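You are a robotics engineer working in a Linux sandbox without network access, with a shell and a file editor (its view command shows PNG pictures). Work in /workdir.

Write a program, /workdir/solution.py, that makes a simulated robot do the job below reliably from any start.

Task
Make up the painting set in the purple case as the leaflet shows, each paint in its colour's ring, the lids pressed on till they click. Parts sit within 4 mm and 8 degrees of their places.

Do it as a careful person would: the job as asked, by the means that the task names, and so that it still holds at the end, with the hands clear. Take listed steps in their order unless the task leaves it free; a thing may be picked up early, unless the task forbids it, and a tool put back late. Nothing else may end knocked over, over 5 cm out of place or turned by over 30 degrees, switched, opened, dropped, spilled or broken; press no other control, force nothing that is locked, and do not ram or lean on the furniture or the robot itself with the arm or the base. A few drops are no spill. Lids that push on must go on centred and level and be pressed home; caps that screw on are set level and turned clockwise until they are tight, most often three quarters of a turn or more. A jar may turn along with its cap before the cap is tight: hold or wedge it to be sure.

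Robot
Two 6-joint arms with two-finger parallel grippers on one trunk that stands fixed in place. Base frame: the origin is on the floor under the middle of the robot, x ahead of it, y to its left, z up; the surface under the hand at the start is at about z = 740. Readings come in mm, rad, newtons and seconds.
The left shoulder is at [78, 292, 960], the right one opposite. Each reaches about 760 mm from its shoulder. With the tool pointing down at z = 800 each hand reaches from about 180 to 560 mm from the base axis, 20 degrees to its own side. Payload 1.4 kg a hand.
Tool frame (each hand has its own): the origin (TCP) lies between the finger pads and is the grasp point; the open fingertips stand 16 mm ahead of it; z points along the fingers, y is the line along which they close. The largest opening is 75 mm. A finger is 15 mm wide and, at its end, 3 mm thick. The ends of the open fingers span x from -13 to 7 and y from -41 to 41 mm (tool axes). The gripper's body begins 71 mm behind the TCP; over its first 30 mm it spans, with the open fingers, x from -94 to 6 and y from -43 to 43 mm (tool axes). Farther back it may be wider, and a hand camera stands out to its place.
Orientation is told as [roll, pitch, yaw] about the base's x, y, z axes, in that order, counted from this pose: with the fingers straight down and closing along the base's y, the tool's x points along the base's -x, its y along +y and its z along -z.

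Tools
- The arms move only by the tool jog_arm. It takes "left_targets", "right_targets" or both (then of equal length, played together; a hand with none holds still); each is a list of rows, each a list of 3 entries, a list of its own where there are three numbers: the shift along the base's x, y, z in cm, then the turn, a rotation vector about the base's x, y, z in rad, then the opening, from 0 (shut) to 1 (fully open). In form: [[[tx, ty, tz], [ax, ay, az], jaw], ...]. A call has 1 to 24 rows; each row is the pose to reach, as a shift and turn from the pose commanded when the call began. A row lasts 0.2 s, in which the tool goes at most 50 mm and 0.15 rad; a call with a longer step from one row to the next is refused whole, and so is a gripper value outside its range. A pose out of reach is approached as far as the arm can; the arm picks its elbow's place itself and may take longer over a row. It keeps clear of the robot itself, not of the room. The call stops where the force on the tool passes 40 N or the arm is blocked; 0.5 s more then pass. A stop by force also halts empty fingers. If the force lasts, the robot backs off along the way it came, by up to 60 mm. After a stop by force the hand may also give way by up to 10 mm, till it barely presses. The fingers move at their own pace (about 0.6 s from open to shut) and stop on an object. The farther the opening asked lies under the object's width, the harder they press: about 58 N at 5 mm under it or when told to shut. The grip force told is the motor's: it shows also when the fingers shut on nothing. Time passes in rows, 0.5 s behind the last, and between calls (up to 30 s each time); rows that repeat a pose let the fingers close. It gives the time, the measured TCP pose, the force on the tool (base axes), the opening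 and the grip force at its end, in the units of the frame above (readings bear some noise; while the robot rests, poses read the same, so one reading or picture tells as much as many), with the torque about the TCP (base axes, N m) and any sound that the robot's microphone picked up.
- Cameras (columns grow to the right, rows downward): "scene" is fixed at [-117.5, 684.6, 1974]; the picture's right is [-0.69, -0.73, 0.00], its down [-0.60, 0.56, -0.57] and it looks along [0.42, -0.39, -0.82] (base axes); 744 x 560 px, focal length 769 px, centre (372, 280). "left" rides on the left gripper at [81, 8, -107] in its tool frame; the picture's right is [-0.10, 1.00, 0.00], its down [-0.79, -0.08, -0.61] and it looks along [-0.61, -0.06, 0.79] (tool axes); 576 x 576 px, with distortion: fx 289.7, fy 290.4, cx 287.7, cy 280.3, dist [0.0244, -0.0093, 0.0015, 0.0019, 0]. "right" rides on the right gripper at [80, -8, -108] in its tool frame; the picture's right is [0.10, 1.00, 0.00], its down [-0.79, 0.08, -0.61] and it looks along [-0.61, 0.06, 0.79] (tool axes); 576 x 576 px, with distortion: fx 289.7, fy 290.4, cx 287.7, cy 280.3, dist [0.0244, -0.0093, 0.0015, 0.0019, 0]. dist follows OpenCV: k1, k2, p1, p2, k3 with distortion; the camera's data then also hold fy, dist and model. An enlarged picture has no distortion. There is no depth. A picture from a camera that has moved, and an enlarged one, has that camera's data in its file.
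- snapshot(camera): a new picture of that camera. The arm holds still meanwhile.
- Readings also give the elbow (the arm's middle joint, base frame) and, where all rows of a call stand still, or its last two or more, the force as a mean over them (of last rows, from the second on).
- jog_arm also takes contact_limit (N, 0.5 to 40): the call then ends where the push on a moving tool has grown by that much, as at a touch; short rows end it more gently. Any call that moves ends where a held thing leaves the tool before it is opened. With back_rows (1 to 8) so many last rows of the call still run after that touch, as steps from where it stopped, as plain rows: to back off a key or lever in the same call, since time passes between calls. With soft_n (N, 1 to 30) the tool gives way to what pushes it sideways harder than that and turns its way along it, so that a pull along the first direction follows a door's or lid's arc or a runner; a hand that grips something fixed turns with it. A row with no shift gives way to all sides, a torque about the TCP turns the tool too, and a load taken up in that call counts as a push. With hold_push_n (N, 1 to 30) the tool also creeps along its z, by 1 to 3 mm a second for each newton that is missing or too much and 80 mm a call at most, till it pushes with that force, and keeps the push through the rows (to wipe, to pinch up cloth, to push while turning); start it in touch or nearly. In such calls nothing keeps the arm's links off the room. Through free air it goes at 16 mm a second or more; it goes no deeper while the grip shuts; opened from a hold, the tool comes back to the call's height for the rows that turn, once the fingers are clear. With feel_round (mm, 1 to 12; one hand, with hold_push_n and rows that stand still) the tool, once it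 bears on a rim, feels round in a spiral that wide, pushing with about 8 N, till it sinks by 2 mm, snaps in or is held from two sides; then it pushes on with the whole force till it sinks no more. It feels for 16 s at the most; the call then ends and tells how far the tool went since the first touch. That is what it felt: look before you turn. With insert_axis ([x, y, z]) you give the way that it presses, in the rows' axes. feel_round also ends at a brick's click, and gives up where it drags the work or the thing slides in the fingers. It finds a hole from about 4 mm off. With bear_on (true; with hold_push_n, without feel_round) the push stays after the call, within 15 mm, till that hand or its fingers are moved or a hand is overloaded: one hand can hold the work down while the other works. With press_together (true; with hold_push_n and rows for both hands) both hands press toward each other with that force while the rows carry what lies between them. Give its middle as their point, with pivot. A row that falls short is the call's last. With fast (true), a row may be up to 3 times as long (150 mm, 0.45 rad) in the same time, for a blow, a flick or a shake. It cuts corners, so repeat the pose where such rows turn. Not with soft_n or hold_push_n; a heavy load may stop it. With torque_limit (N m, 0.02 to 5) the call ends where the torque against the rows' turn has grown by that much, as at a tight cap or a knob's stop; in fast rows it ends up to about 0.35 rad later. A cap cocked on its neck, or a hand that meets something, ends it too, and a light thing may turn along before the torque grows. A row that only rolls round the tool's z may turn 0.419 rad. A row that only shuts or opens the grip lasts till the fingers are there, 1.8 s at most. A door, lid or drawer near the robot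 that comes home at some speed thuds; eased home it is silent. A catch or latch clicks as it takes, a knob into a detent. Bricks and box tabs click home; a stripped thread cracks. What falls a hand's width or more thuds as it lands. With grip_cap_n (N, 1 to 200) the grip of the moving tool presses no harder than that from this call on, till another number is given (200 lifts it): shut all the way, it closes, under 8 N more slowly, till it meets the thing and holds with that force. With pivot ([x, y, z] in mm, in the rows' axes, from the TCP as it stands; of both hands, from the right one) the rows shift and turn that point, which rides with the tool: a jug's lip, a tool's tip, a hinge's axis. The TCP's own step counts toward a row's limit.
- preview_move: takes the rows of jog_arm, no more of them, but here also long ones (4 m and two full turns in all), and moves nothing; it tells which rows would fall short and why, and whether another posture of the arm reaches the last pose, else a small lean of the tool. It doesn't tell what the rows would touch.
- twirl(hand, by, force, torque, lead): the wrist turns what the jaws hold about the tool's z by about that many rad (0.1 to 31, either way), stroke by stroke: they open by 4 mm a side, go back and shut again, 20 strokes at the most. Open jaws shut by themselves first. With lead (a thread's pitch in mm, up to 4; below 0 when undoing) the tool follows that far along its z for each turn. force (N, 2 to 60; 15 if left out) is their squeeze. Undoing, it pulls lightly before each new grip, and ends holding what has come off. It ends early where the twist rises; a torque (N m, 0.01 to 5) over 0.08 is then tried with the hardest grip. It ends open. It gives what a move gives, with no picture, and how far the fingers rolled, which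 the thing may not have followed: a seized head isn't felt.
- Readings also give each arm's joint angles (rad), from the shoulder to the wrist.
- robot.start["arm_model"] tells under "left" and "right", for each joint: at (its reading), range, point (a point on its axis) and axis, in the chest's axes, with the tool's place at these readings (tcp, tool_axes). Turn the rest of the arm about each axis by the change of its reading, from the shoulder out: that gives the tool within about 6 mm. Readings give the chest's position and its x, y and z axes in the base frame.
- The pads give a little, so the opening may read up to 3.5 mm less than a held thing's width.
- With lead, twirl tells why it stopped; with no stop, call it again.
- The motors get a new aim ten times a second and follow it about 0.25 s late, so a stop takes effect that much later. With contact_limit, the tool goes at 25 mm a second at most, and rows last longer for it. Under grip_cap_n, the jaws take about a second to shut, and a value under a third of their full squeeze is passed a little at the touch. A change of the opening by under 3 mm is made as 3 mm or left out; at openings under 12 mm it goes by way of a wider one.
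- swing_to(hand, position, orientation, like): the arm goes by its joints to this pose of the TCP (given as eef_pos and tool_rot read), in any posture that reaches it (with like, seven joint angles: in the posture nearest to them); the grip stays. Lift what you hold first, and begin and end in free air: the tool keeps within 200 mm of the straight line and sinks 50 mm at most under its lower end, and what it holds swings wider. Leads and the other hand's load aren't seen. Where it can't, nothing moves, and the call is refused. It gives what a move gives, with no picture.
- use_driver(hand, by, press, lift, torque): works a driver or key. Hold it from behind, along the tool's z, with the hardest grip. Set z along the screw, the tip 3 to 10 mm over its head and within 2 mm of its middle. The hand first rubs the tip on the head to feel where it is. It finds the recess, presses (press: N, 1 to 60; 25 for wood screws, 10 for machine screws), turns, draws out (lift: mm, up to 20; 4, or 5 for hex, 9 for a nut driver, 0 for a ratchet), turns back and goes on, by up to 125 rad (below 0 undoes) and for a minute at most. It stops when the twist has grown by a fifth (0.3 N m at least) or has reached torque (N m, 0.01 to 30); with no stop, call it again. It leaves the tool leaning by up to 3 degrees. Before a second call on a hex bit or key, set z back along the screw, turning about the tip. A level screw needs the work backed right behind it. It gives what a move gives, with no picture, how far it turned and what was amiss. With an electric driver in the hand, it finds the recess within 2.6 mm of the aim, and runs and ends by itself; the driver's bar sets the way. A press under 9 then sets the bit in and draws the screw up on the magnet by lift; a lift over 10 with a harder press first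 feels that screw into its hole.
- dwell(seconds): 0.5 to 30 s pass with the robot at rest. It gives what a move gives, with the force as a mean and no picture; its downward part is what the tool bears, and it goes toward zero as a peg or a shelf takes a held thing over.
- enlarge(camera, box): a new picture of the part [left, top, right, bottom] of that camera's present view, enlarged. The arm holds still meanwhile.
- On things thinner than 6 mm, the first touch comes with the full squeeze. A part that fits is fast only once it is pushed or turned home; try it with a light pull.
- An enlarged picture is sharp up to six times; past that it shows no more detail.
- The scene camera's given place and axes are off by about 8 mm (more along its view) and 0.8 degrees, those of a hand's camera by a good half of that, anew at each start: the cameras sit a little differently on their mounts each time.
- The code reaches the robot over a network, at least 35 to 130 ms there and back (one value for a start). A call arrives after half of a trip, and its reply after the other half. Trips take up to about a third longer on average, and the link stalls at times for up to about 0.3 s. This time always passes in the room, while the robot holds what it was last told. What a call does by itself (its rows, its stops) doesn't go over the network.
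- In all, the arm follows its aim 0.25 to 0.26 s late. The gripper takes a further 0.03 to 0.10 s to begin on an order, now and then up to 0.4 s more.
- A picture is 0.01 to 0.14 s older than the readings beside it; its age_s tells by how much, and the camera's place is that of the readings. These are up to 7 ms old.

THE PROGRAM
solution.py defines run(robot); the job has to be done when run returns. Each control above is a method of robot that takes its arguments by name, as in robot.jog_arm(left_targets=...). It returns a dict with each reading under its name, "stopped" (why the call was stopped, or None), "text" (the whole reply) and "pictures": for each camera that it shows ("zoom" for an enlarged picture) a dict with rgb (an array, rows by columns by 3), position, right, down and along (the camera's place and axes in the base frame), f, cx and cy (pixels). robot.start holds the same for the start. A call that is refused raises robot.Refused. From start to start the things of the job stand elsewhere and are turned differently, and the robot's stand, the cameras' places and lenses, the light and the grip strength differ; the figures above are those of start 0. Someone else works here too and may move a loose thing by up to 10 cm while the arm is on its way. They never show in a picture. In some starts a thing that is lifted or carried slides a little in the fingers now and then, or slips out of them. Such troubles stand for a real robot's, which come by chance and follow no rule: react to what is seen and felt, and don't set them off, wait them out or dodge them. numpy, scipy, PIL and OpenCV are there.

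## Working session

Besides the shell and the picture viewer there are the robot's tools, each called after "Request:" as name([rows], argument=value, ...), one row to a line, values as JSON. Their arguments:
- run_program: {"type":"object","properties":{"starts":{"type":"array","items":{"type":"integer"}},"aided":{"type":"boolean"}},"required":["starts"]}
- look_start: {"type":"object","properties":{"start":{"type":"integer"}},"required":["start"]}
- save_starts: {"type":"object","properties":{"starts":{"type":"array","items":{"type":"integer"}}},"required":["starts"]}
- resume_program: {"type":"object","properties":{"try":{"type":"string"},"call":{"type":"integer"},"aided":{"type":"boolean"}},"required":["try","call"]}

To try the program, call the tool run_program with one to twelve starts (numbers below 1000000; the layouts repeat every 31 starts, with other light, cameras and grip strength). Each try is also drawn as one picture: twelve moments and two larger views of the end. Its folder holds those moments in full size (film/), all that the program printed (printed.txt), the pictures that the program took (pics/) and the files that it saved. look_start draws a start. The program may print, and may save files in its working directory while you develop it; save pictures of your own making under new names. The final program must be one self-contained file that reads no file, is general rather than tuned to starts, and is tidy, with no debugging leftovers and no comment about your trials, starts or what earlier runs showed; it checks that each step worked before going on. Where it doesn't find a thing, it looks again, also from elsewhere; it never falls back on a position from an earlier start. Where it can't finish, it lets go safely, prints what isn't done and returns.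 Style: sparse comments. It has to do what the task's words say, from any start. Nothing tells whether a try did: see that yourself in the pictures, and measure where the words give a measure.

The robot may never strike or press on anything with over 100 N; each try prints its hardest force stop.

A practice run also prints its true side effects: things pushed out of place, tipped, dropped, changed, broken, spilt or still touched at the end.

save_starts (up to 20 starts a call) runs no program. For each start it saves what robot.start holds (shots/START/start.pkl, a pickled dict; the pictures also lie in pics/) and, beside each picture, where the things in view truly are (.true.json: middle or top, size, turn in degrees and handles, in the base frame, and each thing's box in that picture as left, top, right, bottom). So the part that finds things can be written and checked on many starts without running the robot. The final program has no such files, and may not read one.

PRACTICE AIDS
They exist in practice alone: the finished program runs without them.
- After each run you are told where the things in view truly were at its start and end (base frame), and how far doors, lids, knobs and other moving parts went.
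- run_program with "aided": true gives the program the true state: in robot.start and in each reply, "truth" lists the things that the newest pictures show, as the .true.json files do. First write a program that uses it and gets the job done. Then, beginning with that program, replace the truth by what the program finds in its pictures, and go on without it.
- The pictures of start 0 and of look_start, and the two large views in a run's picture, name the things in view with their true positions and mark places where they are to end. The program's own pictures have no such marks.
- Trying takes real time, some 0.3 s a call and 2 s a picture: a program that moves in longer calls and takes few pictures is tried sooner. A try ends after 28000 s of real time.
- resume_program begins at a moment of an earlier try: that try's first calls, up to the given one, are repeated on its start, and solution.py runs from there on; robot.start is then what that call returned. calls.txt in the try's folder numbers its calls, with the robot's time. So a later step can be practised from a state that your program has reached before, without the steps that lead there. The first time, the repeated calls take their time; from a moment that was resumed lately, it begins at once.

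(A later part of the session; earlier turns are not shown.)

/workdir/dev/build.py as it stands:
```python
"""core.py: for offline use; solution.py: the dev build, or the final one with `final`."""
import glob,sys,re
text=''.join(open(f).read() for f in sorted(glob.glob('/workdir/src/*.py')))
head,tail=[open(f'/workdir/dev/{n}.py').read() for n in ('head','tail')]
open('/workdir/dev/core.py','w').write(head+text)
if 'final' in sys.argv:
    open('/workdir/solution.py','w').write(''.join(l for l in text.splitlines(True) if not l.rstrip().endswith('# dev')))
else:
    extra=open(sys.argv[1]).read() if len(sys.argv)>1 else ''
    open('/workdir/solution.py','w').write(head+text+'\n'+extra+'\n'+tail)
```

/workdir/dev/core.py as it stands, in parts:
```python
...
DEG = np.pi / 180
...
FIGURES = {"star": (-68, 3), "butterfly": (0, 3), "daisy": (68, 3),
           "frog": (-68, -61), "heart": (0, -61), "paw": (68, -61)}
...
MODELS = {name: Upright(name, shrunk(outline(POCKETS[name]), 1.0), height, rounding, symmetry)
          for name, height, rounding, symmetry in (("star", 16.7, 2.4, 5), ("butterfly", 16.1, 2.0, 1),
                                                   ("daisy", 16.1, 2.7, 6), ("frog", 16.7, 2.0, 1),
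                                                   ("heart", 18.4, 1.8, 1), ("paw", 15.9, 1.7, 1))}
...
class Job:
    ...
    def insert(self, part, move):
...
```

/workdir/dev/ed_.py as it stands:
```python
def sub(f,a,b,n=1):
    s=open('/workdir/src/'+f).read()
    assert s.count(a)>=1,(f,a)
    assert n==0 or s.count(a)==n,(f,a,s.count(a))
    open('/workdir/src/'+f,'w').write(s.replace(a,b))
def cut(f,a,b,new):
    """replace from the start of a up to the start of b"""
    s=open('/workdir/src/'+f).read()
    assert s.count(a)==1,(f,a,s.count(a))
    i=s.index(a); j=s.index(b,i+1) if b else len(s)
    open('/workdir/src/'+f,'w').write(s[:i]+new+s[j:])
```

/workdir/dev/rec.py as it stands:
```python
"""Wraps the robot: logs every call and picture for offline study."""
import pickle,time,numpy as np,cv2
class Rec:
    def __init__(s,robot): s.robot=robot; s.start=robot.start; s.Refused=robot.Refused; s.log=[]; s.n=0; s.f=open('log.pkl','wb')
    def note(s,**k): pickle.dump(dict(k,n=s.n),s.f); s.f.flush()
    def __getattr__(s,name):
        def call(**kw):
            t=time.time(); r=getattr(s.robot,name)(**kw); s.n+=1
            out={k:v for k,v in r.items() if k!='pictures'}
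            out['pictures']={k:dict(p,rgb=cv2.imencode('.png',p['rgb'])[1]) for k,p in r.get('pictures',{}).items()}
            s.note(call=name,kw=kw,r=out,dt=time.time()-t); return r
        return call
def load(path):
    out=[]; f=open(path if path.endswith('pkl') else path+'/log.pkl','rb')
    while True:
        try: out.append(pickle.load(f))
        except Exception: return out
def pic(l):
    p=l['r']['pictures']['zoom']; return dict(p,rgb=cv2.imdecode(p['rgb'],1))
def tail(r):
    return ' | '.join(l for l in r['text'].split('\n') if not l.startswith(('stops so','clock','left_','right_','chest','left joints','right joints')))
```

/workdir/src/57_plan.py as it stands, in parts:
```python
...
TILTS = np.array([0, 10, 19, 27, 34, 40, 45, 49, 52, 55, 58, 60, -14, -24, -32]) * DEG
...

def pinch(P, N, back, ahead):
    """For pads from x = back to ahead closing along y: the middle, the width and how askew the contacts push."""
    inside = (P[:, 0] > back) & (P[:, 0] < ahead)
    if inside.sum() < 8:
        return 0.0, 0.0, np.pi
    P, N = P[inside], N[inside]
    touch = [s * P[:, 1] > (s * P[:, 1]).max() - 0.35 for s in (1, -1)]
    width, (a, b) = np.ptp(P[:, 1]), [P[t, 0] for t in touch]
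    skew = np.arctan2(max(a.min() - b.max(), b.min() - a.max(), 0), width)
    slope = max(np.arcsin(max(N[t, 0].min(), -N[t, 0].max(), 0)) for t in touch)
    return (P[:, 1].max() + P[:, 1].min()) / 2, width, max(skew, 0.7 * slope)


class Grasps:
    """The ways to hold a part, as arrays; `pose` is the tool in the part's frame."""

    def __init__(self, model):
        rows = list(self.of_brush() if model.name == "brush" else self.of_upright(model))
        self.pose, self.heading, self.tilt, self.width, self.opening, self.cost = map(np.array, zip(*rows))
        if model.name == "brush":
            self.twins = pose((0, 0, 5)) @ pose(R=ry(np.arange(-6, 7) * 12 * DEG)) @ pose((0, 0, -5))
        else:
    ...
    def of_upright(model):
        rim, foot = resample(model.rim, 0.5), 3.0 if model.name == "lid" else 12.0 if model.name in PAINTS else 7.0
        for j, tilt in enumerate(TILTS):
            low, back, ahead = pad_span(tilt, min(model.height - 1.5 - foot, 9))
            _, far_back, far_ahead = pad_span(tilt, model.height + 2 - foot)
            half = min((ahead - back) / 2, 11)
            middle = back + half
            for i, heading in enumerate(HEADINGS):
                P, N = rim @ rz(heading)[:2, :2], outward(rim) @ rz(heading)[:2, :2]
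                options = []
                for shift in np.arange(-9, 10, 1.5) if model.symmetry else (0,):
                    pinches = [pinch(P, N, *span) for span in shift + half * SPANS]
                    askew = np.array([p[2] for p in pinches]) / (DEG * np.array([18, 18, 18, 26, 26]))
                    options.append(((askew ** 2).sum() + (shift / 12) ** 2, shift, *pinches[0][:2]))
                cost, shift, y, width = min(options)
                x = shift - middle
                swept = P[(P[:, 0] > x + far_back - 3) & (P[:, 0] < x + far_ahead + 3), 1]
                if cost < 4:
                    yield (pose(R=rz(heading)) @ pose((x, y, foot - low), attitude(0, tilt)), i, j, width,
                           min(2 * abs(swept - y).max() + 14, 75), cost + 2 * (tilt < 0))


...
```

View /tmp/m.png

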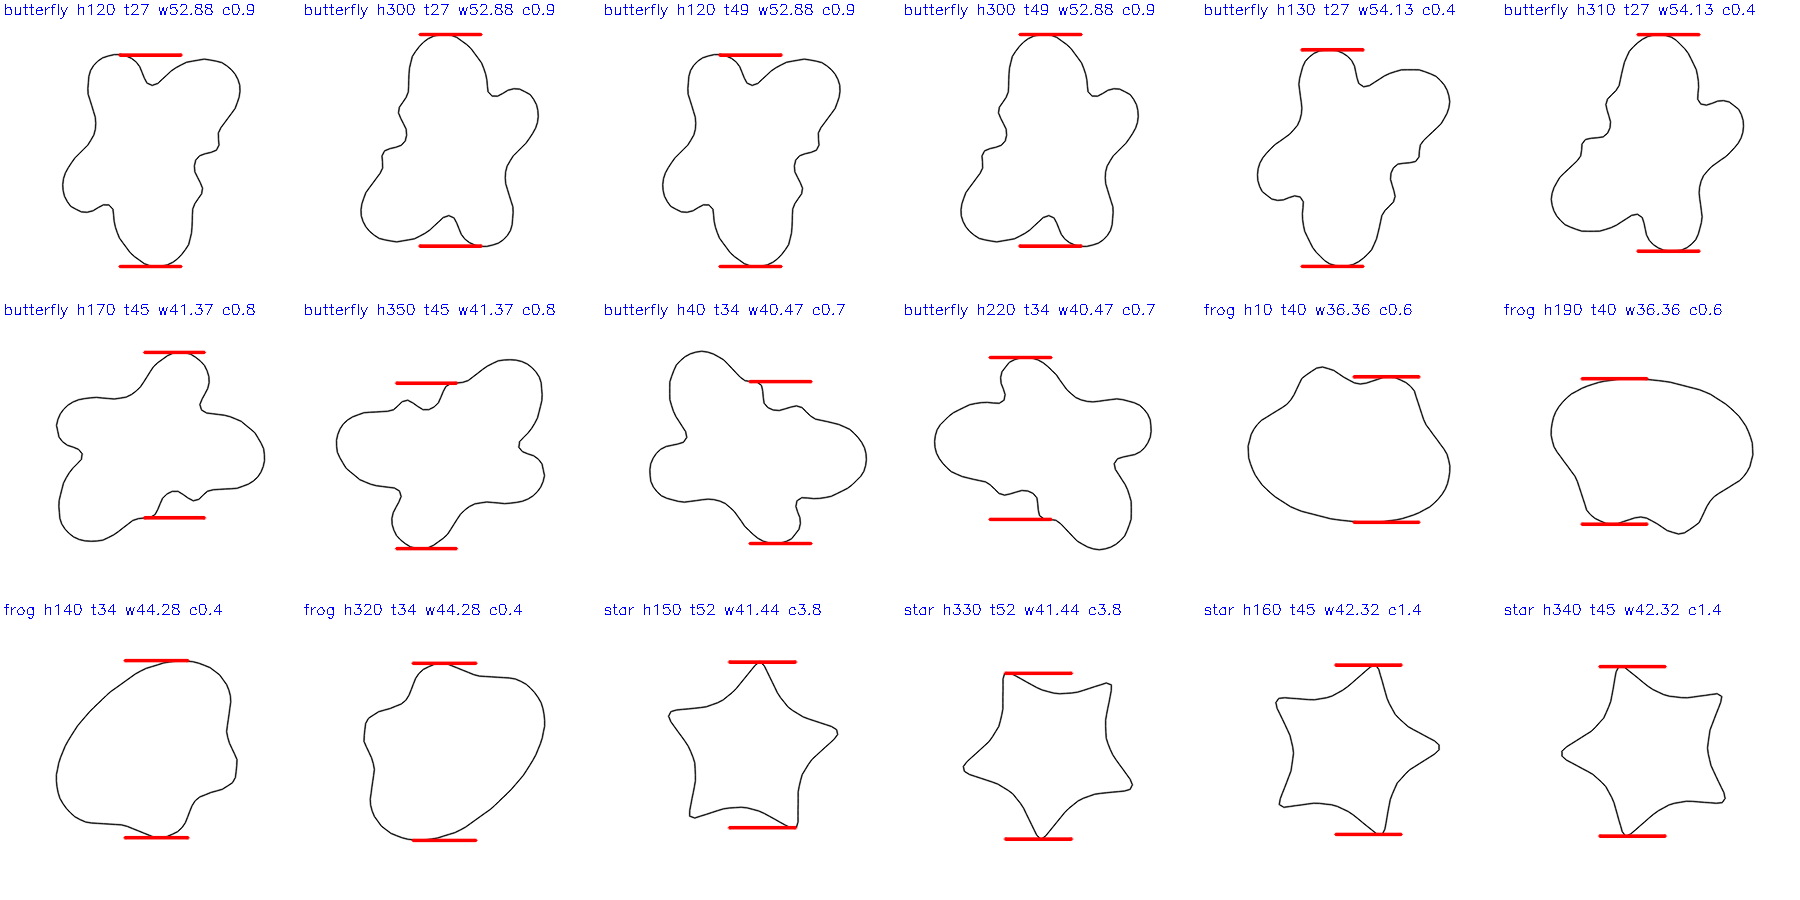

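```bash
cd /workdir; (python3 dev/q1.py $(seq 0 15) > /tmp/q_old_a.txt &  python3 dev/q1.py $(seq 16 30) > /tmp/q_old_b.txt; wait); cd dev; python3 - <<'E'
from ed_ import *
cut('57_plan.py','def pinch(P, N, back, ahead):','class Grasps:','''def pinch(P, N, back, ahead):
    """For pads from x = back to ahead closing along y: the middle, the width, how askew the contacts push,
    and how near to a pad's end they lie, from 0 to 1."""
    inside = (P[:, 0] > back) & (P[:, 0] < ahead)
    if inside.sum() < 8:
        return 0.0, 0.0, np.pi, 1.0
    P, N = P[inside], N[inside]
    touch = [s * P[:, 1] > (s * P[:, 1]).max() - 0.35 for s in (1, -1)]
    width, (a, b) = np.ptp(P[:, 1]), [P[t, 0] for t in touch]
    skew = np.arctan2(max(a.min() - b.max(), b.min() - a.max(), 0), width)
    slope = max(np.arcsin(max(N[t, 0].min(), -N[t, 0].max(), 0)) for t in touch)
    outer = max(abs(x.mean() * 2 - back - ahead) for x in (a, b)) / (ahead - back)
    return (P[:, 1].max() + P[:, 1].min()) / 2, width, max(skew, 0.7 * slope), outer


''')
sub('57_plan.py','''                    options.append(((askew ** 2).sum() + (shift / 12) ** 2, shift, *pinches[0][:2]))
''','''                    y, width, _, outer = pinches[0]
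                    options.append(((askew ** 2).sum() + 4 * outer ** 4 + (shift / 12) ** 2, shift, y, width))
''')
sub('57_plan.py','if cost < 4:','if cost < 5:')
E
cd ..; python3 dev/build.py; (python3 dev/q1.py $(seq 0 15) > /tmp/q_new_a.txt &  python3 dev/q1.py $(seq 16 30) > /tmp/q_new_b.txt; wait); diff <(cat /tmp/q_old_?.txt | cut -d' ' -f1,4-) <(cat /tmp/q_new_?.txt| cut -d' ' -f1,4-); python3 - <<'E'
import sys; sys.path.insert(0,'dev')
from rp import *
for n in FIGURES:
    g=Grasps(MODELS[n])
    for t in (0,5):
        k=(g.tilt==t)&(g.heading<18); print(n,round(TILTS[t]/DEG),' '.join(f'{h*10}:{w:.0f}/{c:.1f}' for h,w,c in zip(g.heading[k],g.width[k],g.cost[k])))
E
```

```text
18c18
< 17 pink:r60(4)Dr45
---
> 17 star:l57(3)Dl45 pink:r60(4)Dr45
25c25
< 24 butt:l24(15)tl0
---
> 24 butt:l24(16)tl0
star 0 10:42/3.6 20:43/1.3 50:42/1.3 60:42/1.5 70:39/4.6 80:42/3.2 90:42/0.9 100:42/3.6 110:40/4.5 120:42/1.6 130:42/1.3 160:42/1.4 170:42/3.2
star 40 0:39/2.4 10:42/4.2 20:43/1.3 50:42/2.1 60:42/2.5 70:39/4.6 80:42/4.3 90:42/0.9 100:42/4.6 120:42/2.5 130:42/1.8 160:42/1.5 170:42/4.0
butterfly 0 0:37/1.1 10:34/3.0 20:35/0.9 30:39/3.4 40:41/4.1 60:52/1.0 70:53/0.1 80:52/1.0 90:53/1.3 100:54/0.5 110:53/1.0 120:53/2.2 130:54/0.4 140:54/0.5 150:53/4.0 170:41/3.2
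butterfly 40 0:37/0.8 10:34/2.4 20:35/1.0 30:39/3.4 40:40/2.9 60:52/1.1 70:53/0.1 80:52/1.5 90:53/1.6 100:54/0.6 110:53/1.1 120:53/3.6 130:54/0.4 140:54/0.5 150:53/5.0 170:41/3.1
daisy 0 0:40/0.0 10:42/1.2 20:43/0.8 30:44/0.0 40:43/0.8 50:42/1.1 60:40/0.0 70:42/0.9 80:43/0.6 90:44/0.0 100:43/0.9 110:42/1.2 120:40/0.0 130:42/1.1 140:43/1.0 150:44/0.1 160:43/1.0 170:42/1.3
daisy 40 0:40/0.0 10:39/1.9 20:43/0.8 30:44/0.0 40:43/0.8 50:39/2.0 60:40/0.0 70:39/1.7 80:43/0.6 90:44/0.0 100:43/0.9 110:39/1.9 120:40/0.0 130:39/1.9 140:43/1.0 150:44/0.1 160:43/1.0 170:39/1.8
frog 0 0:37/0.2 10:37/1.3 20:41/2.2 30:43/1.9 40:44/1.0 50:45/0.3 60:45/0.3 70:49/2.3 80:50/0.5 90:51/0.0 100:50/0.3 110:49/1.9 120:45/0.9 130:45/0.2 140:44/0.6 150:43/1.1 160:41/1.6 170:39/2.1
frog 40 0:38/0.8 10:36/0.8 20:41/2.5 30:43/2.3 40:44/1.3 50:45/0.3 60:45/0.2 70:49/3.0 80:50/0.6 90:51/0.0 100:50/0.4 110:49/2.4 120:45/0.5 130:45/0.3 140:44/0.7 150:43/1.2 160:41/2.0 170:39/1.9
heart 0 0:54/0.2 10:54/0.2 20:53/0.3 30:52/0.2 40:51/0.0 50:52/0.1 60:53/0.1 70:53/0.1 80:53/0.1 90:54/0.1 100:54/0.1 110:54/0.0 120:54/0.1 130:55/0.1 140:55/0.4 150:54/0.7 160:52/0.9 170:53/0.6
heart 40 0:54/0.2 10:54/0.3 20:53/0.5 30:52/0.2 40:51/0.0 50:52/0.1 60:53/0.2 70:53/0.1 80:53/0.1 90:54/0.1 100:54/0.1 110:54/0.0 120:54/0.1 130:55/0.1 140:55/0.4 150:54/0.9 160:52/1.1 170:53/0.7
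paw 0 0:47/0.2 10:47/0.2 20:47/0.4 30:46/2.0 40:41/1.9 50:41/0.1 60:41/0.1 70:41/0.0 80:42/0.1 90:42/0.0 100:42/0.0 110:42/0.1 120:42/0.1 130:44/1.5 140:45/0.8 150:46/0.1 160:46/0.1 170:46/0.0
paw 40 0:47/0.3 10:47/0.2 20:47/0.5 30:46/2.3 40:41/1.5 50:41/0.2 60:41/0.1 70:41/0.0 80:42/0.1 90:42/0.0 100:42/0.0 110:42/0.1 120:42/0.1 130:42/1.3 140:45/0.9 150:46/0.2 160:46/0.1 170:46/0.0
```

```bash
cd /workdir; python3 dev/build.py; python3 -c "import solution"; du -sh runs; df -h . | tail -1
```

```text
16G	runs
/dev/vda        252G   18G   64G  22% /
```

Request:
run_program(starts=[24,110,125,126,127,128,130,133,135,138,139,142], aided=true)

```text
start 24: the program ran to its end; ended at 711 s after 347 calls; force stops 0; side effects: none; picture: runs/040_start24/film.png
truly, at the start (base frame, mm): painting set case middle [418.0, 157.0, 749.0], turned -176.0 degrees; chunky plaster star middle [412.0, 459.0, 752.0], turned 33.0 degrees; chunky plaster butterfly middle [194.0, 282.0, 749.0], turned -162.0 degrees; chunky plaster daisy middle [340.0, 406.0, 752.0], turned -5.0 degrees; chunky plaster frog middle [217.0, 531.0, 749.0], turned -97.0 degrees; chunky plaster heart middle [450.0, 345.0, 752.0], turned -51.0 degrees; chunky plaster paw middle [582.0, 458.0, 749.0], turned 81.0 degrees; red paint pot middle [528.0, -299.0, 755.0], turned -106.0 degrees; yellow paint pot middle [416.0, -115.0, 755.0], turned -9.0 degrees; green paint pot middle [277.0, -100.0, 755.0], turned 20.0 degrees; blue paint pot middle [355.0, -35.0, 755.0], turned 161.0 degrees; pink paint pot middle [265.0, -322.0, 755.0], turned -52.0 degrees; chunky paint brush middle [199.0, 394.0, 757.0], turned -163.0 degrees; chunky paint brush middle [241.0, 407.0, 757.0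], turned -163.0 degrees; paint pot lid middle [395.0, -196.0, 746.0], turned 42.0 degrees; paint pot lid middle [587.0, -109.0, 746.0], turned -130.0 degrees
truly, at the end (base frame, mm): painting set case middle [417.0, 156.0, 749.0], turned -177.0 degrees; chunky plaster star middle [486.0, 159.0, 757.0], turned -33.0 degrees; chunky plaster butterfly middle [418.0, 155.0, 757.0], turned -177.0 degrees; chunky plaster daisy middle [349.0, 149.0, 757.0], turned -178.0 degrees; chunky plaster frog middle [481.0, 219.0, 757.0], turned -176.0 degrees; chunky plaster heart middle [413.0, 217.0, 757.0], turned -177.0 degrees; chunky plaster paw middle [346.0, 214.0, 757.0], turned -176.0 degrees; red paint pot middle [532.0, 95.0, 763.0], turned -63.0 degrees; yellow paint pot middle [476.0, 92.0, 763.0], turned -75.0 degrees; green paint pot middle [420.0, 89.0, 763.0], turned -86.0 degrees; blue paint pot middle [364.0, 86.0, 763.0], turned 16.0 degrees; pink paint pot middle [308.0, 83.0, 763.0], turned -79.0 degrees; chunky paint brush middle [288.0, 177.0, 753.0], turned 3.0 degrees; chunky paint brush middle [544.0, 192.0, 753.0], turned -177.0 degrees; paint pot lid middle [308.0, 83.0, 775.0], turned -56.0 degrees; paint pot lid middle [476.0, 92.0, 775.0], turned -157.0 degrees
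The set is made up.
[347] clock 710.80

start 110: the program ran to its end; ended at 720 s after 365 calls; force stops 0; side effects: none; picture: runs/040_start110/film.png
truly, at the start (base frame, mm): painting set case middle [531.0, 127.0, 749.0], turned -90.0 degrees; chunky plaster star middle [730.0, 502.0, 749.0], turned 82.0 degrees; chunky plaster butterfly middle [712.0, 282.0, 749.0], turned -121.0 degrees; chunky plaster daisy middle [355.0, 264.0, 749.0], turned -162.0 degrees; chunky plaster frog middle [574.0, 444.0, 752.0], turned 90.0 degrees; chunky plaster heart middle [705.0, 376.0, 749.0], turned 43.0 degrees; chunky plaster paw middle [374.0, 594.0, 749.0], turned -162.0 degrees; red paint pot middle [545.0, -186.0, 755.0], turned 145.0 degrees; yellow paint pot middle [378.0, 48.0, 755.0], turned -124.0 degrees; green paint pot middle [363.0, -200.0, 755.0], turned 156.0 degrees; blue paint pot middle [706.0, 149.0, 755.0], turned -102.0 degrees; pink paint pot middle [758.0, -147.0, 755.0], turned 162.0 degrees; chunky paint brush middle [353.0, 450.0, 757.0], turned -167.0 degrees; chunky paint brush middle [396.0, 460.0, 757.0], turned -167.0 degrees; paint pot lid middle [340.0, 192.0, 746.0], turned -68.0 degrees; paint pot lid middle [607.0, -126.0, 746.0], turned 77.0 degrees
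truly, at the end (base frame, mm): painting set case middle [531.0, 127.0, 749.0], turned -90.0 degrees; chunky plaster star middle [533.0, 196.0, 757.0], turned -18.0 degrees; chunky plaster butterfly middle [533.0, 128.0, 757.0], turned -90.0 degrees; chunky plaster daisy middle [535.0, 58.0, 757.0], turned 90.0 degrees; chunky plaster frog middle [470.0, 194.0, 757.0], turned -91.0 degrees; chunky plaster heart middle [468.0, 124.0, 757.0], turned -90.0 degrees; chunky plaster paw middle [470.0, 58.0, 757.0], turned -89.0 degrees; red paint pot middle [598.0, 238.0, 763.0], turned 113.0 degrees; yellow paint pot middle [599.0, 182.0, 763.0], turned -163.0 degrees; green paint pot middle [599.0, 126.0, 763.0], turned 154.0 degrees; blue paint pot middle [599.0, 70.0, 763.0], turned -161.0 degrees; pink paint pot middle [600.0, 16.0, 763.0], turned 112.0 degrees; chunky paint brush middle [503.0, -2.0, 753.0], turned -90.0 degrees; chunky paint brush middle [501.0, 255.0, 753.0], turned -90.0 degrees; paint pot lid middle [598.0, 238.0, 775.0], turned -167.0 degrees; paint pot lid middle [600.0, 16.0, 775.0], turned 37.0 degrees
heart: stopped in row 11 (left hand): the held thing left the tool; the commanded pose is now the measured one
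[92] SETBACK heart stopped in row 11 (left hand):
The set is made up.
[365] clock 719.80

start 125: the program ran to its end; ended at 799 s after 400 calls; force stops 0; side effects: none; picture: runs/040_start125/film.png
truly, at the start (base frame, mm): painting set case middle [512.0, 40.0, 749.0], turned 7.0 degrees; chunky plaster star middle [505.0, 277.0, 752.0], turned -11.0 degrees; chunky plaster butterfly middle [652.0, 337.0, 749.0], turned 167.0 degrees; chunky plaster daisy middle [319.0, 207.0, 749.0], turned 32.0 degrees; chunky plaster frog middle [377.0, 512.0, 749.0], turned -4.0 degrees; chunky plaster heart middle [704.0, 420.0, 749.0], turned 112.0 degrees; chunky plaster paw middle [394.0, 444.0, 751.0], turned 131.0 degrees; red paint pot middle [527.0, -155.0, 755.0], turned 100.0 degrees; yellow paint pot middle [484.0, -235.0, 755.0], turned 173.0 degrees; green paint pot middle [444.0, -130.0, 755.0], turned -81.0 degrees; blue paint pot middle [590.0, -390.0, 755.0], turned 162.0 degrees; pink paint pot middle [544.0, -232.0, 755.0], turned 142.0 degrees; chunky paint brush middle [289.0, 337.0, 757.0], turned 172.0 degrees; chunky paint brush middle [332.0, 331.0, 757.0], turned 172.0 degrees; paint pot lid middle [292.0, 39.0, 746.0], turned 70.0 degrees; paint pot lid middle [658.0, -250.0, 746.0], turned -142.0 degrees
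truly, at the end (base frame, mm): painting set case middle [508.0, 40.0, 749.0], turned 7.0 degrees; chunky plaster star middle [443.0, 37.0, 757.0], turned -66.0 degrees; chunky plaster butterfly middle [506.0, 40.0, 757.0], turned 6.0 degrees; chunky plaster daisy middle [576.0, 50.0, 757.0], turned 66.0 degrees; chunky plaster frog middle [448.0, -27.0, 757.0], turned 7.0 degrees; chunky plaster heart middle [516.0, -22.0, 757.0], turned 7.0 degrees; chunky plaster paw middle [583.0, -13.0, 757.0], turned 7.0 degrees; red paint pot middle [389.0, 95.0, 763.0], turned 135.0 degrees; yellow paint pot middle [445.0, 101.0, 763.0], turned -143.0 degrees; green paint pot middle [501.0, 108.0, 763.0], turned -15.0 degrees; blue paint pot middle [556.0, 115.0, 763.0], turned -161.0 degrees; pink paint pot middle [611.0, 120.0, 763.0], turned -30.0 degrees; chunky paint brush middle [384.0, -3.0, 753.0], turned 7.0 degrees; chunky paint brush middle [639.0, 26.0, 753.0], turned 7.0 degrees; paint pot lid middle [389.0, 95.0, 775.0], turned 26.0 degrees; paint pot lid middle [501.0, 108.0, 775.0], turned -145.0 degrees
paw: stopped in row 4 (left hand): the held thing left the tool; the commanded pose is now the measured one
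[118] SETBACK paw stopped in row 4 (left hand): 
paw: it is not where it was
[125] SETBACK paw it is not where it was
lid: stopped in row 11 (right hand): the arm was blocked; the commanded pose is now the measured one
[371] SETBACK lid stopped in row 11 (right hand)
The set is made up.
[400] clock 799.20

start 126: the program ran to its end; ended at 641 s after 317 calls; force stops 0; side effects: none; picture: runs/040_start126/film.png
truly, at the start (base frame, mm): painting set case middle [496.0, -15.0, 749.0], turned -90.0 degrees; chunky plaster star middle [325.0, 452.0, 749.0], turned 71.0 degrees; chunky plaster butterfly middle [660.0, 30.0, 749.0], turned -101.0 degrees; chunky plaster daisy middle [420.0, 267.0, 752.0], turned -28.0 degrees; chunky plaster frog middle [504.0, 479.0, 749.0], turned -108.0 degrees; chunky plaster heart middle [319.0, 63.0, 749.0], turned -57.0 degrees; chunky plaster paw middle [439.0, 390.0, 752.0], turned 106.0 degrees; red paint pot middle [438.0, -292.0, 755.0], turned -168.0 degrees; yellow paint pot middle [668.0, -172.0, 755.0], turned 19.0 degrees; green paint pot middle [531.0, -415.0, 755.0], turned -150.0 degrees; blue paint pot middle [467.0, -236.0, 755.0], turned 30.0 degrees; pink paint pot middle [326.0, -368.0, 755.0], turned -6.0 degrees; chunky paint brush middle [304.0, 295.0, 757.0], turned -177.0 degrees; chunky paint brush middle [348.0, 297.0, 757.0], turned -177.0 degrees; paint pot lid middle [495.0, -358.0, 746.0], turned 5.0 degrees; paint pot lid middle [329.0, -53.0, 746.0], turned 165.0 degrees
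truly, at the end (base frame, mm): painting set case middle [491.0, -16.0, 749.0], turned -90.0 degrees; chunky plaster star middle [493.0, 53.0, 757.0], turned 54.0 degrees; chunky plaster butterfly middle [493.0, -15.0, 757.0], turned -90.0 degrees; chunky plaster daisy middle [495.0, -84.0, 757.0], turned 30.0 degrees; chunky plaster frog middle [431.0, 52.0, 757.0], turned -92.0 degrees; chunky plaster heart middle [429.0, -17.0, 757.0], turned -91.0 degrees; chunky plaster paw middle [432.0, -85.0, 757.0], turned -90.0 degrees; red paint pot middle [560.0, 97.0, 763.0], turned -137.0 degrees; yellow paint pot middle [560.0, 41.0, 763.0], turned 28.0 degrees; green paint pot middle [559.0, -15.0, 763.0], turned -135.0 degrees; blue paint pot middle [559.0, -71.0, 763.0], turned 31.0 degrees; pink paint pot middle [560.0, -127.0, 763.0], turned -40.0 degrees; chunky paint brush middle [464.0, -145.0, 753.0], turned -90.0 degrees; chunky paint brush middle [463.0, 112.0, 753.0], turned -90.0 degrees; paint pot lid middle [559.0, -71.0, 775.0], turned -36.0 degrees; paint pot lid middle [560.0, 41.0, 775.0], turned 125.0 degrees
The set is made up.
[317] clock 640.60

start 127: the program ran to its end; ended at 669 s after 344 calls; force stops 0; side effects: none; picture: runs/040_start127/film.png
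truly, at the start (base frame, mm): painting set case middle [469.0, 25.0, 749.0], turned -90.0 degrees; chunky plaster star middle [626.0, 272.0, 749.0], turned -27.0 degrees; chunky plaster butterfly middle [434.0, 387.0, 752.0], turned -86.0 degrees; chunky plaster daisy middle [574.0, 412.0, 751.0], turned -92.0 degrees; chunky plaster frog middle [317.0, 468.0, 749.0], turned 173.0 degrees; chunky plaster heart middle [311.0, 123.0, 749.0], turned -153.0 degrees; chunky plaster paw middle [446.0, 482.0, 749.0], turned 123.0 degrees; red paint pot middle [573.0, -334.0, 755.0], turned -76.0 degrees; yellow paint pot middle [616.0, 69.0, 755.0], turned -174.0 degrees; green paint pot middle [403.0, -289.0, 755.0], turned 113.0 degrees; blue paint pot middle [471.0, -318.0, 755.0], turned -89.0 degrees; pink paint pot middle [733.0, -258.0, 755.0], turned 163.0 degrees; chunky paint brush middle [295.0, 312.0, 757.0], turned -177.0 degrees; chunky paint brush middle [339.0, 314.0, 757.0], turned -177.0 degrees; paint pot lid middle [345.0, -244.0, 746.0], turned 97.0 degrees; paint pot lid middle [469.0, -200.0, 746.0], turned -10.0 degrees
truly, at the end (base frame, mm): painting set case middle [467.0, 25.0, 749.0], turned -90.0 degrees; chunky plaster star middle [471.0, 94.0, 757.0], turned -90.0 degrees; chunky plaster butterfly middle [468.0, 25.0, 757.0], turned -90.0 degrees; chunky plaster daisy middle [470.0, -44.0, 757.0], turned -90.0 degrees; chunky plaster frog middle [407.0, 93.0, 757.0], turned -90.0 degrees; chunky plaster heart middle [404.0, 24.0, 757.0], turned -90.0 degrees; chunky plaster paw middle [407.0, -42.0, 757.0], turned -90.0 degrees; red paint pot middle [534.0, 137.0, 763.0], turned -46.0 degrees; yellow paint pot middle [535.0, 81.0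, 763.0], turned 98.0 degrees; green paint pot middle [535.0, 25.0, 763.0], turned 140.0 degrees; blue paint pot middle [535.0, -31.0, 763.0], turned -69.0 degrees; pink paint pot middle [534.0, -88.0, 763.0], turned 113.0 degrees; chunky paint brush middle [439.0, -104.0, 753.0], turned -90.0 degrees; chunky paint brush middle [438.0, 153.0, 753.0], turned -90.0 degrees; paint pot lid middle [535.0, -31.0, 775.0], turned 67.0 degrees; paint pot lid middle [534.0, -88.0, 775.0], turned -88.0 degrees
The set is made up.
[343] clock 669.40

start 128: the program ran to its end; ended at 687 s after 354 calls; force stops 0; side effects: none; picture: runs/040_start128/film.png
truly, at the start (base frame, mm): painting set case middle [531.0, 75.0, 749.0], turned -92.0 degrees; chunky plaster star middle [596.0, 575.0, 749.0], turned 2.0 degrees; chunky plaster butterfly middle [729.0, 412.0, 749.0], turned 43.0 degrees; chunky plaster daisy middle [483.0, 547.0, 749.0], turned -4.0 degrees; chunky plaster frog middle [696.0, 324.0, 749.0], turned -116.0 degrees; chunky plaster heart middle [489.0, 372.0, 752.0], turned 106.0 degrees; chunky plaster paw middle [537.0, 468.0, 752.0], turned 14.0 degrees; red paint pot middle [718.0, 120.0, 755.0], turned -160.0 degrees; yellow paint pot middle [381.0, -121.0, 755.0], turned 91.0 degrees; green paint pot middle [707.0, -78.0, 755.0], turned 162.0 degrees; blue paint pot middle [379.0, -342.0, 755.0], turned 143.0 degrees; pink paint pot middle [426.0, -243.0, 755.0], turned 120.0 degrees; chunky paint brush middle [366.0, 358.0, 757.0], turned 173.0 degrees; chunky paint brush middle [410.0, 353.0, 757.0], turned 173.0 degrees; paint pot lid middle [708.0, -255.0, 746.0], turned -46.0 degrees; paint pot lid middle [663.0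, -347.0, 746.0], turned -161.0 degrees
truly, at the end (base frame, mm): painting set case middle [528.0, 75.0, 749.0], turned -92.0 degrees; chunky plaster star middle [537.0, 142.0, 757.0], turned -93.0 degrees; chunky plaster butterfly middle [530.0, 75.0, 757.0], turned -92.0 degrees; chunky plaster daisy middle [530.0, 7.0, 757.0], turned -92.0 degrees; chunky plaster frog middle [472.0, 145.0, 757.0], turned -92.0 degrees; chunky plaster heart middle [466.0, 75.0, 757.0], turned -92.0 degrees; chunky plaster paw middle [465.0, 11.0, 757.0], turned -92.0 degrees; red paint pot middle [601.0, 184.0, 763.0], turned 137.0 degrees; yellow paint pot middle [599.0, 128.0, 763.0], turned 38.0 degrees; green paint pot middle [597.0, 73.0, 763.0], turned 160.0 degrees; blue paint pot middle [594.0, 17.0, 763.0], turned 113.0 degrees; pink paint pot middle [592.0, -39.0, 763.0], turned 118.0 degrees; chunky paint brush middle [505.0, 205.0, 753.0], turned 88.0 degrees; chunky paint brush middle [495.0, -51.0, 753.0], turned -92.0 degrees; paint pot lid middle [594.0, 17.0, 775.0], turned -39.0 degrees; paint pot lid middle [592.0, -39.0, 775.0], turned 166.0 degrees
butterfly: the fingers missed it
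[56] SETBACK butterfly the fingers missed it
The set is made up.
[354] clock 686.90

start 130: the program ran to its end; ended at 628 s after 317 calls; force stops 0; side effects: none; picture: runs/040_start130/film.png
truly, at the start (base frame, mm): painting set case middle [419.0, 75.0, 749.0], turned -90.0 degrees; chunky plaster star middle [629.0, 511.0, 749.0], turned -34.0 degrees; chunky plaster butterfly middle [607.0, 71.0, 749.0], turned 142.0 degrees; chunky plaster daisy middle [295.0, 531.0, 749.0], turned -39.0 degrees; chunky plaster frog middle [581.0, 198.0, 749.0], turned 118.0 degrees; chunky plaster heart middle [251.0, 171.0, 749.0], turned 8.0 degrees; chunky plaster paw middle [551.0, 441.0, 751.0], turned 137.0 degrees; red paint pot middle [502.0, -152.0, 755.0], turned -141.0 degrees; yellow paint pot middle [378.0, -234.0, 755.0], turned -24.0 degrees; green paint pot middle [627.0, -52.0, 755.0], turned -46.0 degrees; blue paint pot middle [264.0, 47.0, 755.0], turned -75.0 degrees; pink paint pot middle [252.0, -224.0, 755.0], turned -60.0 degrees; chunky paint brush middle [272.0, 400.0, 757.0], turned -174.0 degrees; chunky paint brush middle [316.0, 405.0, 757.0], turned -174.0 degrees; paint pot lid middle [249.0, -68.0, 746.0], turned 59.0 degrees; paint pot lid middle [660.0, -230.0, 746.0], turned -151.0 degrees
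truly, at the end (base frame, mm): painting set case middle [418.0, 75.0, 749.0], turned -90.0 degrees; chunky plaster star middle [421.0, 141.0, 757.0], turned -162.0 degrees; chunky plaster butterfly middle [419.0, 75.0, 757.0], turned -90.0 degrees; chunky plaster daisy middle [420.0, 6.0, 757.0], turned -151.0 degrees; chunky plaster frog middle [357.0, 143.0, 757.0], turned -89.0 degrees; chunky plaster heart middle [356.0, 73.0, 757.0], turned -90.0 degrees; chunky plaster paw middle [358.0, 6.0, 757.0], turned -90.0 degrees; red paint pot middle [485.0, 187.0, 763.0], turned -168.0 degrees; yellow paint pot middle [486.0, 131.0, 763.0], turned 17.0 degrees; green paint pot middle [486.0, 75.0, 763.0], turned -76.0 degrees; blue paint pot middle [486.0, 19.0, 763.0], turned -17.0 degrees; pink paint pot middle [486.0, -37.0, 763.0], turned 152.0 degrees; chunky paint brush middle [389.0, -53.0, 753.0], turned 90.0 degrees; chunky paint brush middle [390.0, 203.0, 753.0], turned -90.0 degrees; paint pot lid middle [485.0, 187.0, 775.0], turned 15.0 degrees; paint pot lid middle [486.0, 75.0, 775.0], turned -162.0 degrees
The set is made up.
[317] clock 627.80

start 133: the program ran to its end; ended at 710 s after 357 calls; force stops 0; side effects: none; picture: runs/040_start133/film.png
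truly, at the start (base frame, mm): painting set case middle [489.0, 75.0, 749.0], turned -96.0 degrees; chunky plaster star middle [476.0, 434.0, 752.0], turned 21.0 degrees; chunky plaster butterfly middle [318.0, 200.0, 749.0], turned 84.0 degrees; chunky plaster daisy middle [584.0, 471.0, 752.0], turned 134.0 degrees; chunky plaster frog middle [660.0, 137.0, 749.0], turned -40.0 degrees; chunky plaster heart middle [658.0, 338.0, 749.0], turned 83.0 degrees; chunky plaster paw middle [487.0, 518.0, 752.0], turned -3.0 degrees; red paint pot middle [468.0, -287.0, 755.0], turned 77.0 degrees; yellow paint pot middle [518.0, -360.0, 755.0], turned 177.0 degrees; green paint pot middle [544.0, -148.0, 755.0], turned 85.0 degrees; blue paint pot middle [449.0, -182.0, 755.0], turned -81.0 degrees; pink paint pot middle [316.0, -72.0, 755.0], turned -84.0 degrees; chunky paint brush middle [296.0, 425.0, 757.0], turned 172.0 degrees; chunky paint brush middle [339.0, 419.0, 757.0], turned 172.0 degrees; paint pot lid middle [522.0, -198.0, 746.0], turned 0.0 degrees; paint pot lid middle [570.0, -261.0, 746.0], turned -128.0 degrees
truly, at the end (base frame, mm): painting set case middle [486.0, 74.0, 749.0], turned -96.0 degrees; chunky plaster star middle [498.0, 143.0, 757.0], turned -25.0 degrees; chunky plaster butterfly middle [488.0, 76.0, 757.0], turned -96.0 degrees; chunky plaster daisy middle [482.0, 6.0, 757.0], turned 24.0 degrees; chunky plaster frog middle [434.0, 147.0, 757.0], turned -97.0 degrees; chunky plaster heart middle [424.0, 80.0, 757.0], turned -96.0 degrees; chunky plaster paw middle [420.0, 14.0, 757.0], turned -96.0 degrees; red paint pot middle [566.0, 178.0, 763.0], turned 172.0 degrees; yellow paint pot middle [560.0, 123.0, 763.0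], turned -138.0 degrees; green paint pot middle [554.0, 67.0, 763.0], turned 118.0 degrees; blue paint pot middle [548.0, 12.0, 763.0], turned -54.0 degrees; pink paint pot middle [542.0, -44.0, 763.0], turned -58.0 degrees; chunky paint brush middle [472.0, 205.0, 753.0], turned 84.0 degrees; chunky paint brush middle [445.0, -51.0, 753.0], turned 84.0 degrees; paint pot lid middle [554.0, 67.0, 775.0], turned -16.0 degrees; paint pot lid middle [542.0, -44.0, 775.0], turned -174.0 degrees
lid: stopped in row 11 (right hand): the arm was blocked; the commanded pose is now the measured one
[267] SETBACK lid stopped in row 11 (right hand)
lid: stopped in row 11 (right hand): the arm was blocked; the commanded pose is now the measured one
[320] SETBACK lid stopped in row 11 (right hand)
The set is made up.
[357] clock 709.60

start 135: the program ran to its end; ended at 614 s after 307 calls; force stops 0; side effects: none; picture: runs/040_start135/film.png
truly, at the start (base frame, mm): painting set case middle [463.0, 108.0, 749.0], turned 164.0 degrees; chunky plaster star middle [445.0, 329.0, 752.0], turned -18.0 degrees; chunky plaster butterfly middle [347.0, 522.0, 749.0], turned -118.0 degrees; chunky plaster daisy middle [666.0, 380.0, 749.0], turned 109.0 degrees; chunky plaster frog middle [411.0, 394.0, 752.0], turned -171.0 degrees; chunky plaster heart middle [512.0, 462.0, 752.0], turned -128.0 degrees; chunky plaster paw middle [649.0, 495.0, 749.0], turned -149.0 degrees; red paint pot middle [526.0, -110.0, 755.0], turned -43.0 degrees; yellow paint pot middle [635.0, -279.0, 755.0], turned -65.0 degrees; green paint pot middle [285.0, -76.0, 755.0], turned -90.0 degrees; blue paint pot middle [407.0, -82.0, 755.0], turned -71.0 degrees;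 pink paint pot middle [606.0, -187.0, 755.0], turned -139.0 degrees; chunky paint brush middle [285.0, 335.0, 757.0], turned -180.0 degrees; chunky paint brush middle [329.0, 335.0, 757.0], turned -180.0 degrees; paint pot lid middle [411.0, -169.0, 746.0], turned -51.0 degrees; paint pot lid middle [624.0, -85.0, 746.0], turned -99.0 degrees
truly, at the end (base frame, mm): painting set case middle [463.0, 107.0, 749.0], turned 164.0 degrees; chunky plaster star middle [529.0, 88.0, 757.0], turned -52.0 degrees; chunky plaster butterfly middle [464.0, 105.0, 757.0], turned 164.0 degrees; chunky plaster daisy middle [396.0, 122.0, 757.0], turned -15.0 degrees; chunky plaster frog middle [544.0, 145.0, 757.0], turned 164.0 degrees; chunky plaster heart middle [478.0, 166.0, 757.0], turned 164.0 degrees; chunky plaster paw middle [414.0, 183.0, 757.0], turned 164.0 degrees; red paint pot middle [552.0, 12.0, 763.0], turned -28.0 degrees; yellow paint pot middle [497.0, 27.0, 763.0], turned -78.0 degrees; green paint pot middle [444.0, 41.0, 763.0], turned 133.0 degrees; blue paint pot middle [390.0, 58.0, 763.0], turned 165.0 degrees; pink paint pot middle [336.0, 73.0, 763.0], turned 174.0 degrees; chunky paint brush middle [594.0, 98.0, 753.0], turned -16.0 degrees; chunky paint brush middle [347.0, 170.0, 753.0], turned 164.0 degrees; paint pot lid middle [444.0, 41.0, 775.0], turned 42.0 degrees; paint pot lid middle [552.0, 12.0, 775.0], turned -155.0 degrees
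The set is made up.
[307] clock 613.60

start 138: the program ran to its end; ended at 746 s after 367 calls; force stops 0; side effects: none; picture: runs/040_start138/film.png
truly, at the start (base frame, mm): painting set case middle [499.0, 68.0, 749.0], turned -90.0 degrees; chunky plaster star middle [654.0, 301.0, 749.0], turned 120.0 degrees; chunky plaster butterfly middle [329.0, 280.0, 749.0], turned 18.0 degrees; chunky plaster daisy middle [443.0, 453.0, 752.0], turned 18.0 degrees; chunky plaster frog middle [506.0, 372.0, 752.0], turned -81.0 degrees; chunky plaster heart middle [322.0, 124.0, 749.0], turned 75.0 degrees; chunky plaster paw middle [375.0, 543.0, 749.0], turned 27.0 degrees; red paint pot middle [302.0, -132.0, 755.0], turned -138.0 degrees; yellow paint pot middle [316.0, -230.0, 755.0], turned 15.0 degrees; green paint pot middle [636.0, -51.0, 755.0], turned 169.0 degrees; blue paint pot middle [675.0, 108.0, 755.0], turned -56.0 degrees; pink paint pot middle [531.0, -190.0, 755.0], turned 105.0 degrees; chunky paint brush middle [304.0, 392.0, 757.0], turned -162.0 degrees; chunky paint brush middle [346.0, 405.0, 757.0], turned -162.0 degrees; paint pot lid middle [653.0, -176.0, 746.0], turned 177.0 degrees; paint pot lid middle [376.0, -318.0, 746.0], turned -144.0 degrees
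truly, at the end (base frame, mm): painting set case middle [497.0, 68.0, 749.0], turned -90.0 degrees; chunky plaster star middle [498.0, 136.0, 757.0], turned 54.0 degrees; chunky plaster butterfly middle [499.0, 68.0, 757.0], turned -90.0 degrees; chunky plaster daisy middle [500.0, -2.0, 757.0], turned -90.0 degrees; chunky plaster frog middle [437.0, 135.0, 757.0], turned -89.0 degrees; chunky plaster heart middle [434.0, 66.0, 757.0], turned -90.0 degrees; chunky plaster paw middle [437.0, -1.0, 757.0], turned -90.0 degrees; red paint pot middle [565.0, 179.0, 763.0], turned 85.0 degrees; yellow paint pot middle [565.0, 124.0, 763.0], turned -5.0 degrees; green paint pot middle [564.0, 68.0, 763.0], turned -171.0 degrees; blue paint pot middle [565.0, 12.0, 763.0], turned -112.0 degrees; pink paint pot middle [564.0, -44.0, 763.0], turned 28.0 degrees; chunky paint brush middle [468.0, 195.0, 753.0], turned -90.0 degrees; chunky paint brush middle [468.0, -61.0, 753.0], turned -90.0 degrees; paint pot lid middle [565.0, 124.0, 775.0], turned 157.0 degrees; paint pot lid middle [565.0, 12.0, 775.0], turned -64.0 degrees
pink: it is not where it was
[266] SETBACK pink it is not where it was
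lid: stopped in row 12 (right hand): the arm was blocked; the commanded pose is now the measured one
[343] SETBACK lid stopped in row 12 (right hand)
The set is made up.
[367] clock 745.90

start 139: the program ran to its end; ended at 656 s after 334 calls; force stops 0; side effects: none; picture: runs/040_start139/film.png
truly, at the start (base frame, mm): painting set case middle [463.0, 32.0, 749.0], turned -86.0 degrees; chunky plaster star middle [311.0, 467.0, 749.0], turned -40.0 degrees; chunky plaster butterfly middle [300.0, 226.0, 749.0], turned -30.0 degrees; chunky plaster daisy middle [508.0, 464.0, 751.0], turned 95.0 degrees; chunky plaster frog middle [426.0, 246.0, 752.0], turned -4.0 degrees; chunky plaster heart middle [585.0, 258.0, 751.0], turned 2.0 degrees; chunky plaster paw middle [628.0, 389.0, 749.0], turned -110.0 degrees; red paint pot middle [659.0, -281.0, 755.0], turned -173.0 degrees; yellow paint pot middle [448.0, -384.0, 755.0], turned -121.0 degrees; green paint pot middle [497.0, -302.0, 755.0], turned -84.0 degrees; blue paint pot middle [421.0, -215.0, 755.0], turned 74.0 degrees; pink paint pot middle [621.0, -344.0, 755.0], turned -140.0 degrees; chunky paint brush middle [328.0, 350.0, 757.0], turned 176.0 degrees; chunky paint brush middle [372.0, 347.0, 757.0], turned 176.0 degrees; paint pot lid middle [302.0, 0.0, 746.0], turned 103.0 degrees; paint pot lid middle [657.0, -33.0, 746.0], turned 136.0 degrees
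truly, at the end (base frame, mm): painting set case middle [460.0, 31.0, 749.0], turned -87.0 degrees; chunky plaster star middle [462.0, 99.0, 757.0], turned -87.0 degrees; chunky plaster butterfly middle [461.0, 32.0, 757.0], turned -87.0 degrees; chunky plaster daisy middle [468.0, -37.0, 757.0], turned -26.0 degrees; chunky plaster frog middle [396.0, 95.0, 757.0], turned -87.0 degrees; chunky plaster heart middle [398.0, 26.0, 757.0], turned -87.0 degrees; chunky plaster paw middle [404.0, -40.0, 757.0], turned -86.0 degrees; red paint pot middle [521.0, 147.0, 763.0], turned -131.0 degrees; yellow paint pot middle [525.0, 92.0, 763.0], turned -98.0 degrees; green paint pot middle [528.0, 36.0, 763.0], turned -69.0 degrees; blue paint pot middle [531.0, -20.0, 763.0], turned 99.0 degrees; pink paint pot middle [534.0, -77.0, 763.0], turned 174.0 degrees; chunky paint brush middle [424.0, 157.0, 753.0], turned -87.0 degrees; chunky paint brush middle [440.0, -99.0, 753.0], turned -86.0 degrees; paint pot lid middle [528.0, 36.0, 775.0], turned -23.0 degrees; paint pot lid middle [521.0, 147.0, 775.0], turned 129.0 degrees
lid: stopped in row 12 (right hand): the arm was blocked; the commanded pose is now the measured one
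[259] SETBACK lid stopped in row 12 (right hand)
The set is made up.
[334] clock 656.10

start 142: the program ran to its end; ended at 628 s after 315 calls; force stops 0; side effects: none; picture: runs/040_start142/film.png
truly, at the start (base frame, mm): painting set case middle [469.0, 25.0, 749.0], turned -90.0 degrees; chunky plaster star middle [416.0, 369.0, 752.0], turned -12.0 degrees; chunky plaster butterfly middle [312.0, 87.0, 749.0], turned -11.0 degrees; chunky plaster daisy middle [699.0, 378.0, 749.0], turned -112.0 degrees; chunky plaster frog middle [546.0, 399.0, 752.0], turned 32.0 degrees; chunky plaster heart middle [371.0, 500.0, 749.0], turned 100.0 degrees; chunky plaster paw middle [420.0, 263.0, 752.0], turned 17.0 degrees; red paint pot middle [561.0, -274.0, 755.0], turned -170.0 degrees; yellow paint pot middle [658.0, -130.0, 755.0], turned 106.0 degrees; green paint pot middle [296.0, -156.0, 755.0], turned 39.0 degrees; blue paint pot middle [531.0, -419.0, 755.0], turned 136.0 degrees; pink paint pot middle [558.0, -337.0, 755.0], turned 105.0 degrees; chunky paint brush middle [286.0, 352.0, 757.0], turned -175.0 degrees; chunky paint brush middle [329.0, 356.0, 757.0], turned -175.0 degrees; paint pot lid middle [299.0, -344.0, 746.0], turned 69.0 degrees; paint pot lid middle [599.0, -193.0, 746.0], turned -62.0 degrees
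truly, at the end (base frame, mm): painting set case middle [467.0, 24.0, 749.0], turned -90.0 degrees; chunky plaster star middle [471.0, 93.0, 757.0], turned -91.0 degrees; chunky plaster butterfly middle [468.0, 25.0, 757.0], turned -90.0 degrees; chunky plaster daisy middle [469.0, -45.0, 757.0], turned 150.0 degrees; chunky plaster frog middle [408.0, 91.0, 757.0], turned -89.0 degrees; chunky plaster heart middle [404.0, 23.0, 757.0], turned -90.0 degrees; chunky plaster paw middle [406.0, -45.0, 757.0], turned -91.0 degrees; red paint pot middle [534.0, 136.0, 763.0], turned -130.0 degrees; yellow paint pot middle [535.0, 80.0, 763.0], turned 115.0 degrees; green paint pot middle [534.0, 24.0, 763.0], turned -11.0 degrees; blue paint pot middle [534.0, -32.0, 763.0], turned 148.0 degrees; pink paint pot middle [535.0, -88.0, 763.0], turned 64.0 degrees; chunky paint brush middle [438.0, -105.0, 753.0], turned -90.0 degrees; chunky paint brush middle [438.0, 152.0, 753.0], turned -90.0 degrees; paint pot lid middle [534.0, -32.0, 775.0], turned 28.0 degrees; paint pot lid middle [535.0, 80.0, 775.0], turned -92.0 degrees
lid: stopped in row 12 (right hand): the arm was blocked; the commanded pose is now the measured one
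[309] SETBACK lid stopped in row 12 (right hand)
The set is made up.
[315] clock 628.40
```

```bash
cd /workdir; ls runs/040_start24/film | head -30; cat dev/mont.py; cat dev/tail.py; cat dev/head.py
```

```text
00_0s.png
01_30s.png
02_56s.png
03_113s.png
04_161s.png
05_205s.png
06_245s.png
07_309s.png
08_386s.png
09_485s.png
10_603s.png
11_711s.png
import sys
from PIL import Image, ImageDraw
def mont(fs,out='/tmp/m.png',cols=3,h=None):
    ims=[Image.open(f).convert('RGB') if isinstance(f,str) else Image.fromarray(f) for f in fs]
    if h: ims=[i.resize((int(i.width*h/i.height),h),Image.LANCZOS) for i in ims]
    W=max(i.width for i in ims);H=max(i.height for i in ims)
    im=Image.new('RGB',(W*min(cols,len(ims)),H*((len(ims)+cols-1)//cols)))
    for k,i in enumerate(ims):
        if isinstance(fs[k],str): ImageDraw.Draw(i).text((3,3),fs[k].split('/')[-1],fill=(255,255,0))
        im.paste(i,((k%cols)*W,(k//cols)*H))
    im.save(out)
if __name__=='__main__':
    mont(sys.argv[3:],cols=int(sys.argv[1]),h=int(sys.argv[2]) or None)
def run(robot):
    robot=_R[0]=_Rec(robot); robot.job=Job(robot)
    try: robot.job.run()
    finally: note('clock',robot.job.rig.state['clock'])
import sys as _sys; _sys.path.insert(0,'/workdir/dev')
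from rec import Rec as _Rec
import numpy as _np
_np.set_printoptions(suppress=True,precision=1,linewidth=190)
_R=[None]; _IMS=[]
def note(*a):
    r=_R[0]
    a=[f"[{r.n if r else 0}]"]+[f"{x:.2f}" if isinstance(x,(float,_np.floating)) else x for x in a]
    if r:
        with open('notes.txt','a') as f: print(*a,file=f)
    if not r or a[1] in ('SETBACK','clock'): print(*a,flush=True)
def show(v,cam,f,size=75,px=240):
    r=_R[0]
    c=v.project(cam,f.pose[:3,3]+[0,0,8]); s=v.f/((f.pose[:3,3]-cam[:3,3])@cam[:3,2])*size/px*(2 if f.model.name=='brush' else 1)
    g=np.arange(px)-px/2; im=sample(v.rgb,c+s*vec(*np.meshgrid(g,g)))
    eye=inv(f.pose)@cam
    for P,col in((f.points,(255,0,0)),(v.project(eye,f.model.edges(eye[:3,3])[0]),(0,0,255))):
        for u in P: cv2.circle(im,tuple(((((u-c)/s+px/2)*16).clip(-9999,99999)).round().astype(int)),12,col,-1,cv2.LINE_AA,4)
    cv2.putText(im,f'{r.n if r else 0} {f.model.name} {f.share:.2f} {f.shown:.2f}',(3,12),0,.45,(255,255,0))
    if r: cv2.imwrite(f'fit_{r.n:04d}.jpg',im[...,::-1]); r.note(tag='fit',name=f.model.name,pose=f.pose,cam=cam,share=f.share,case=r.job.cal.case(),x=r.job.cal.x,held=r.job.held)
    else: _IMS.append(im)
```

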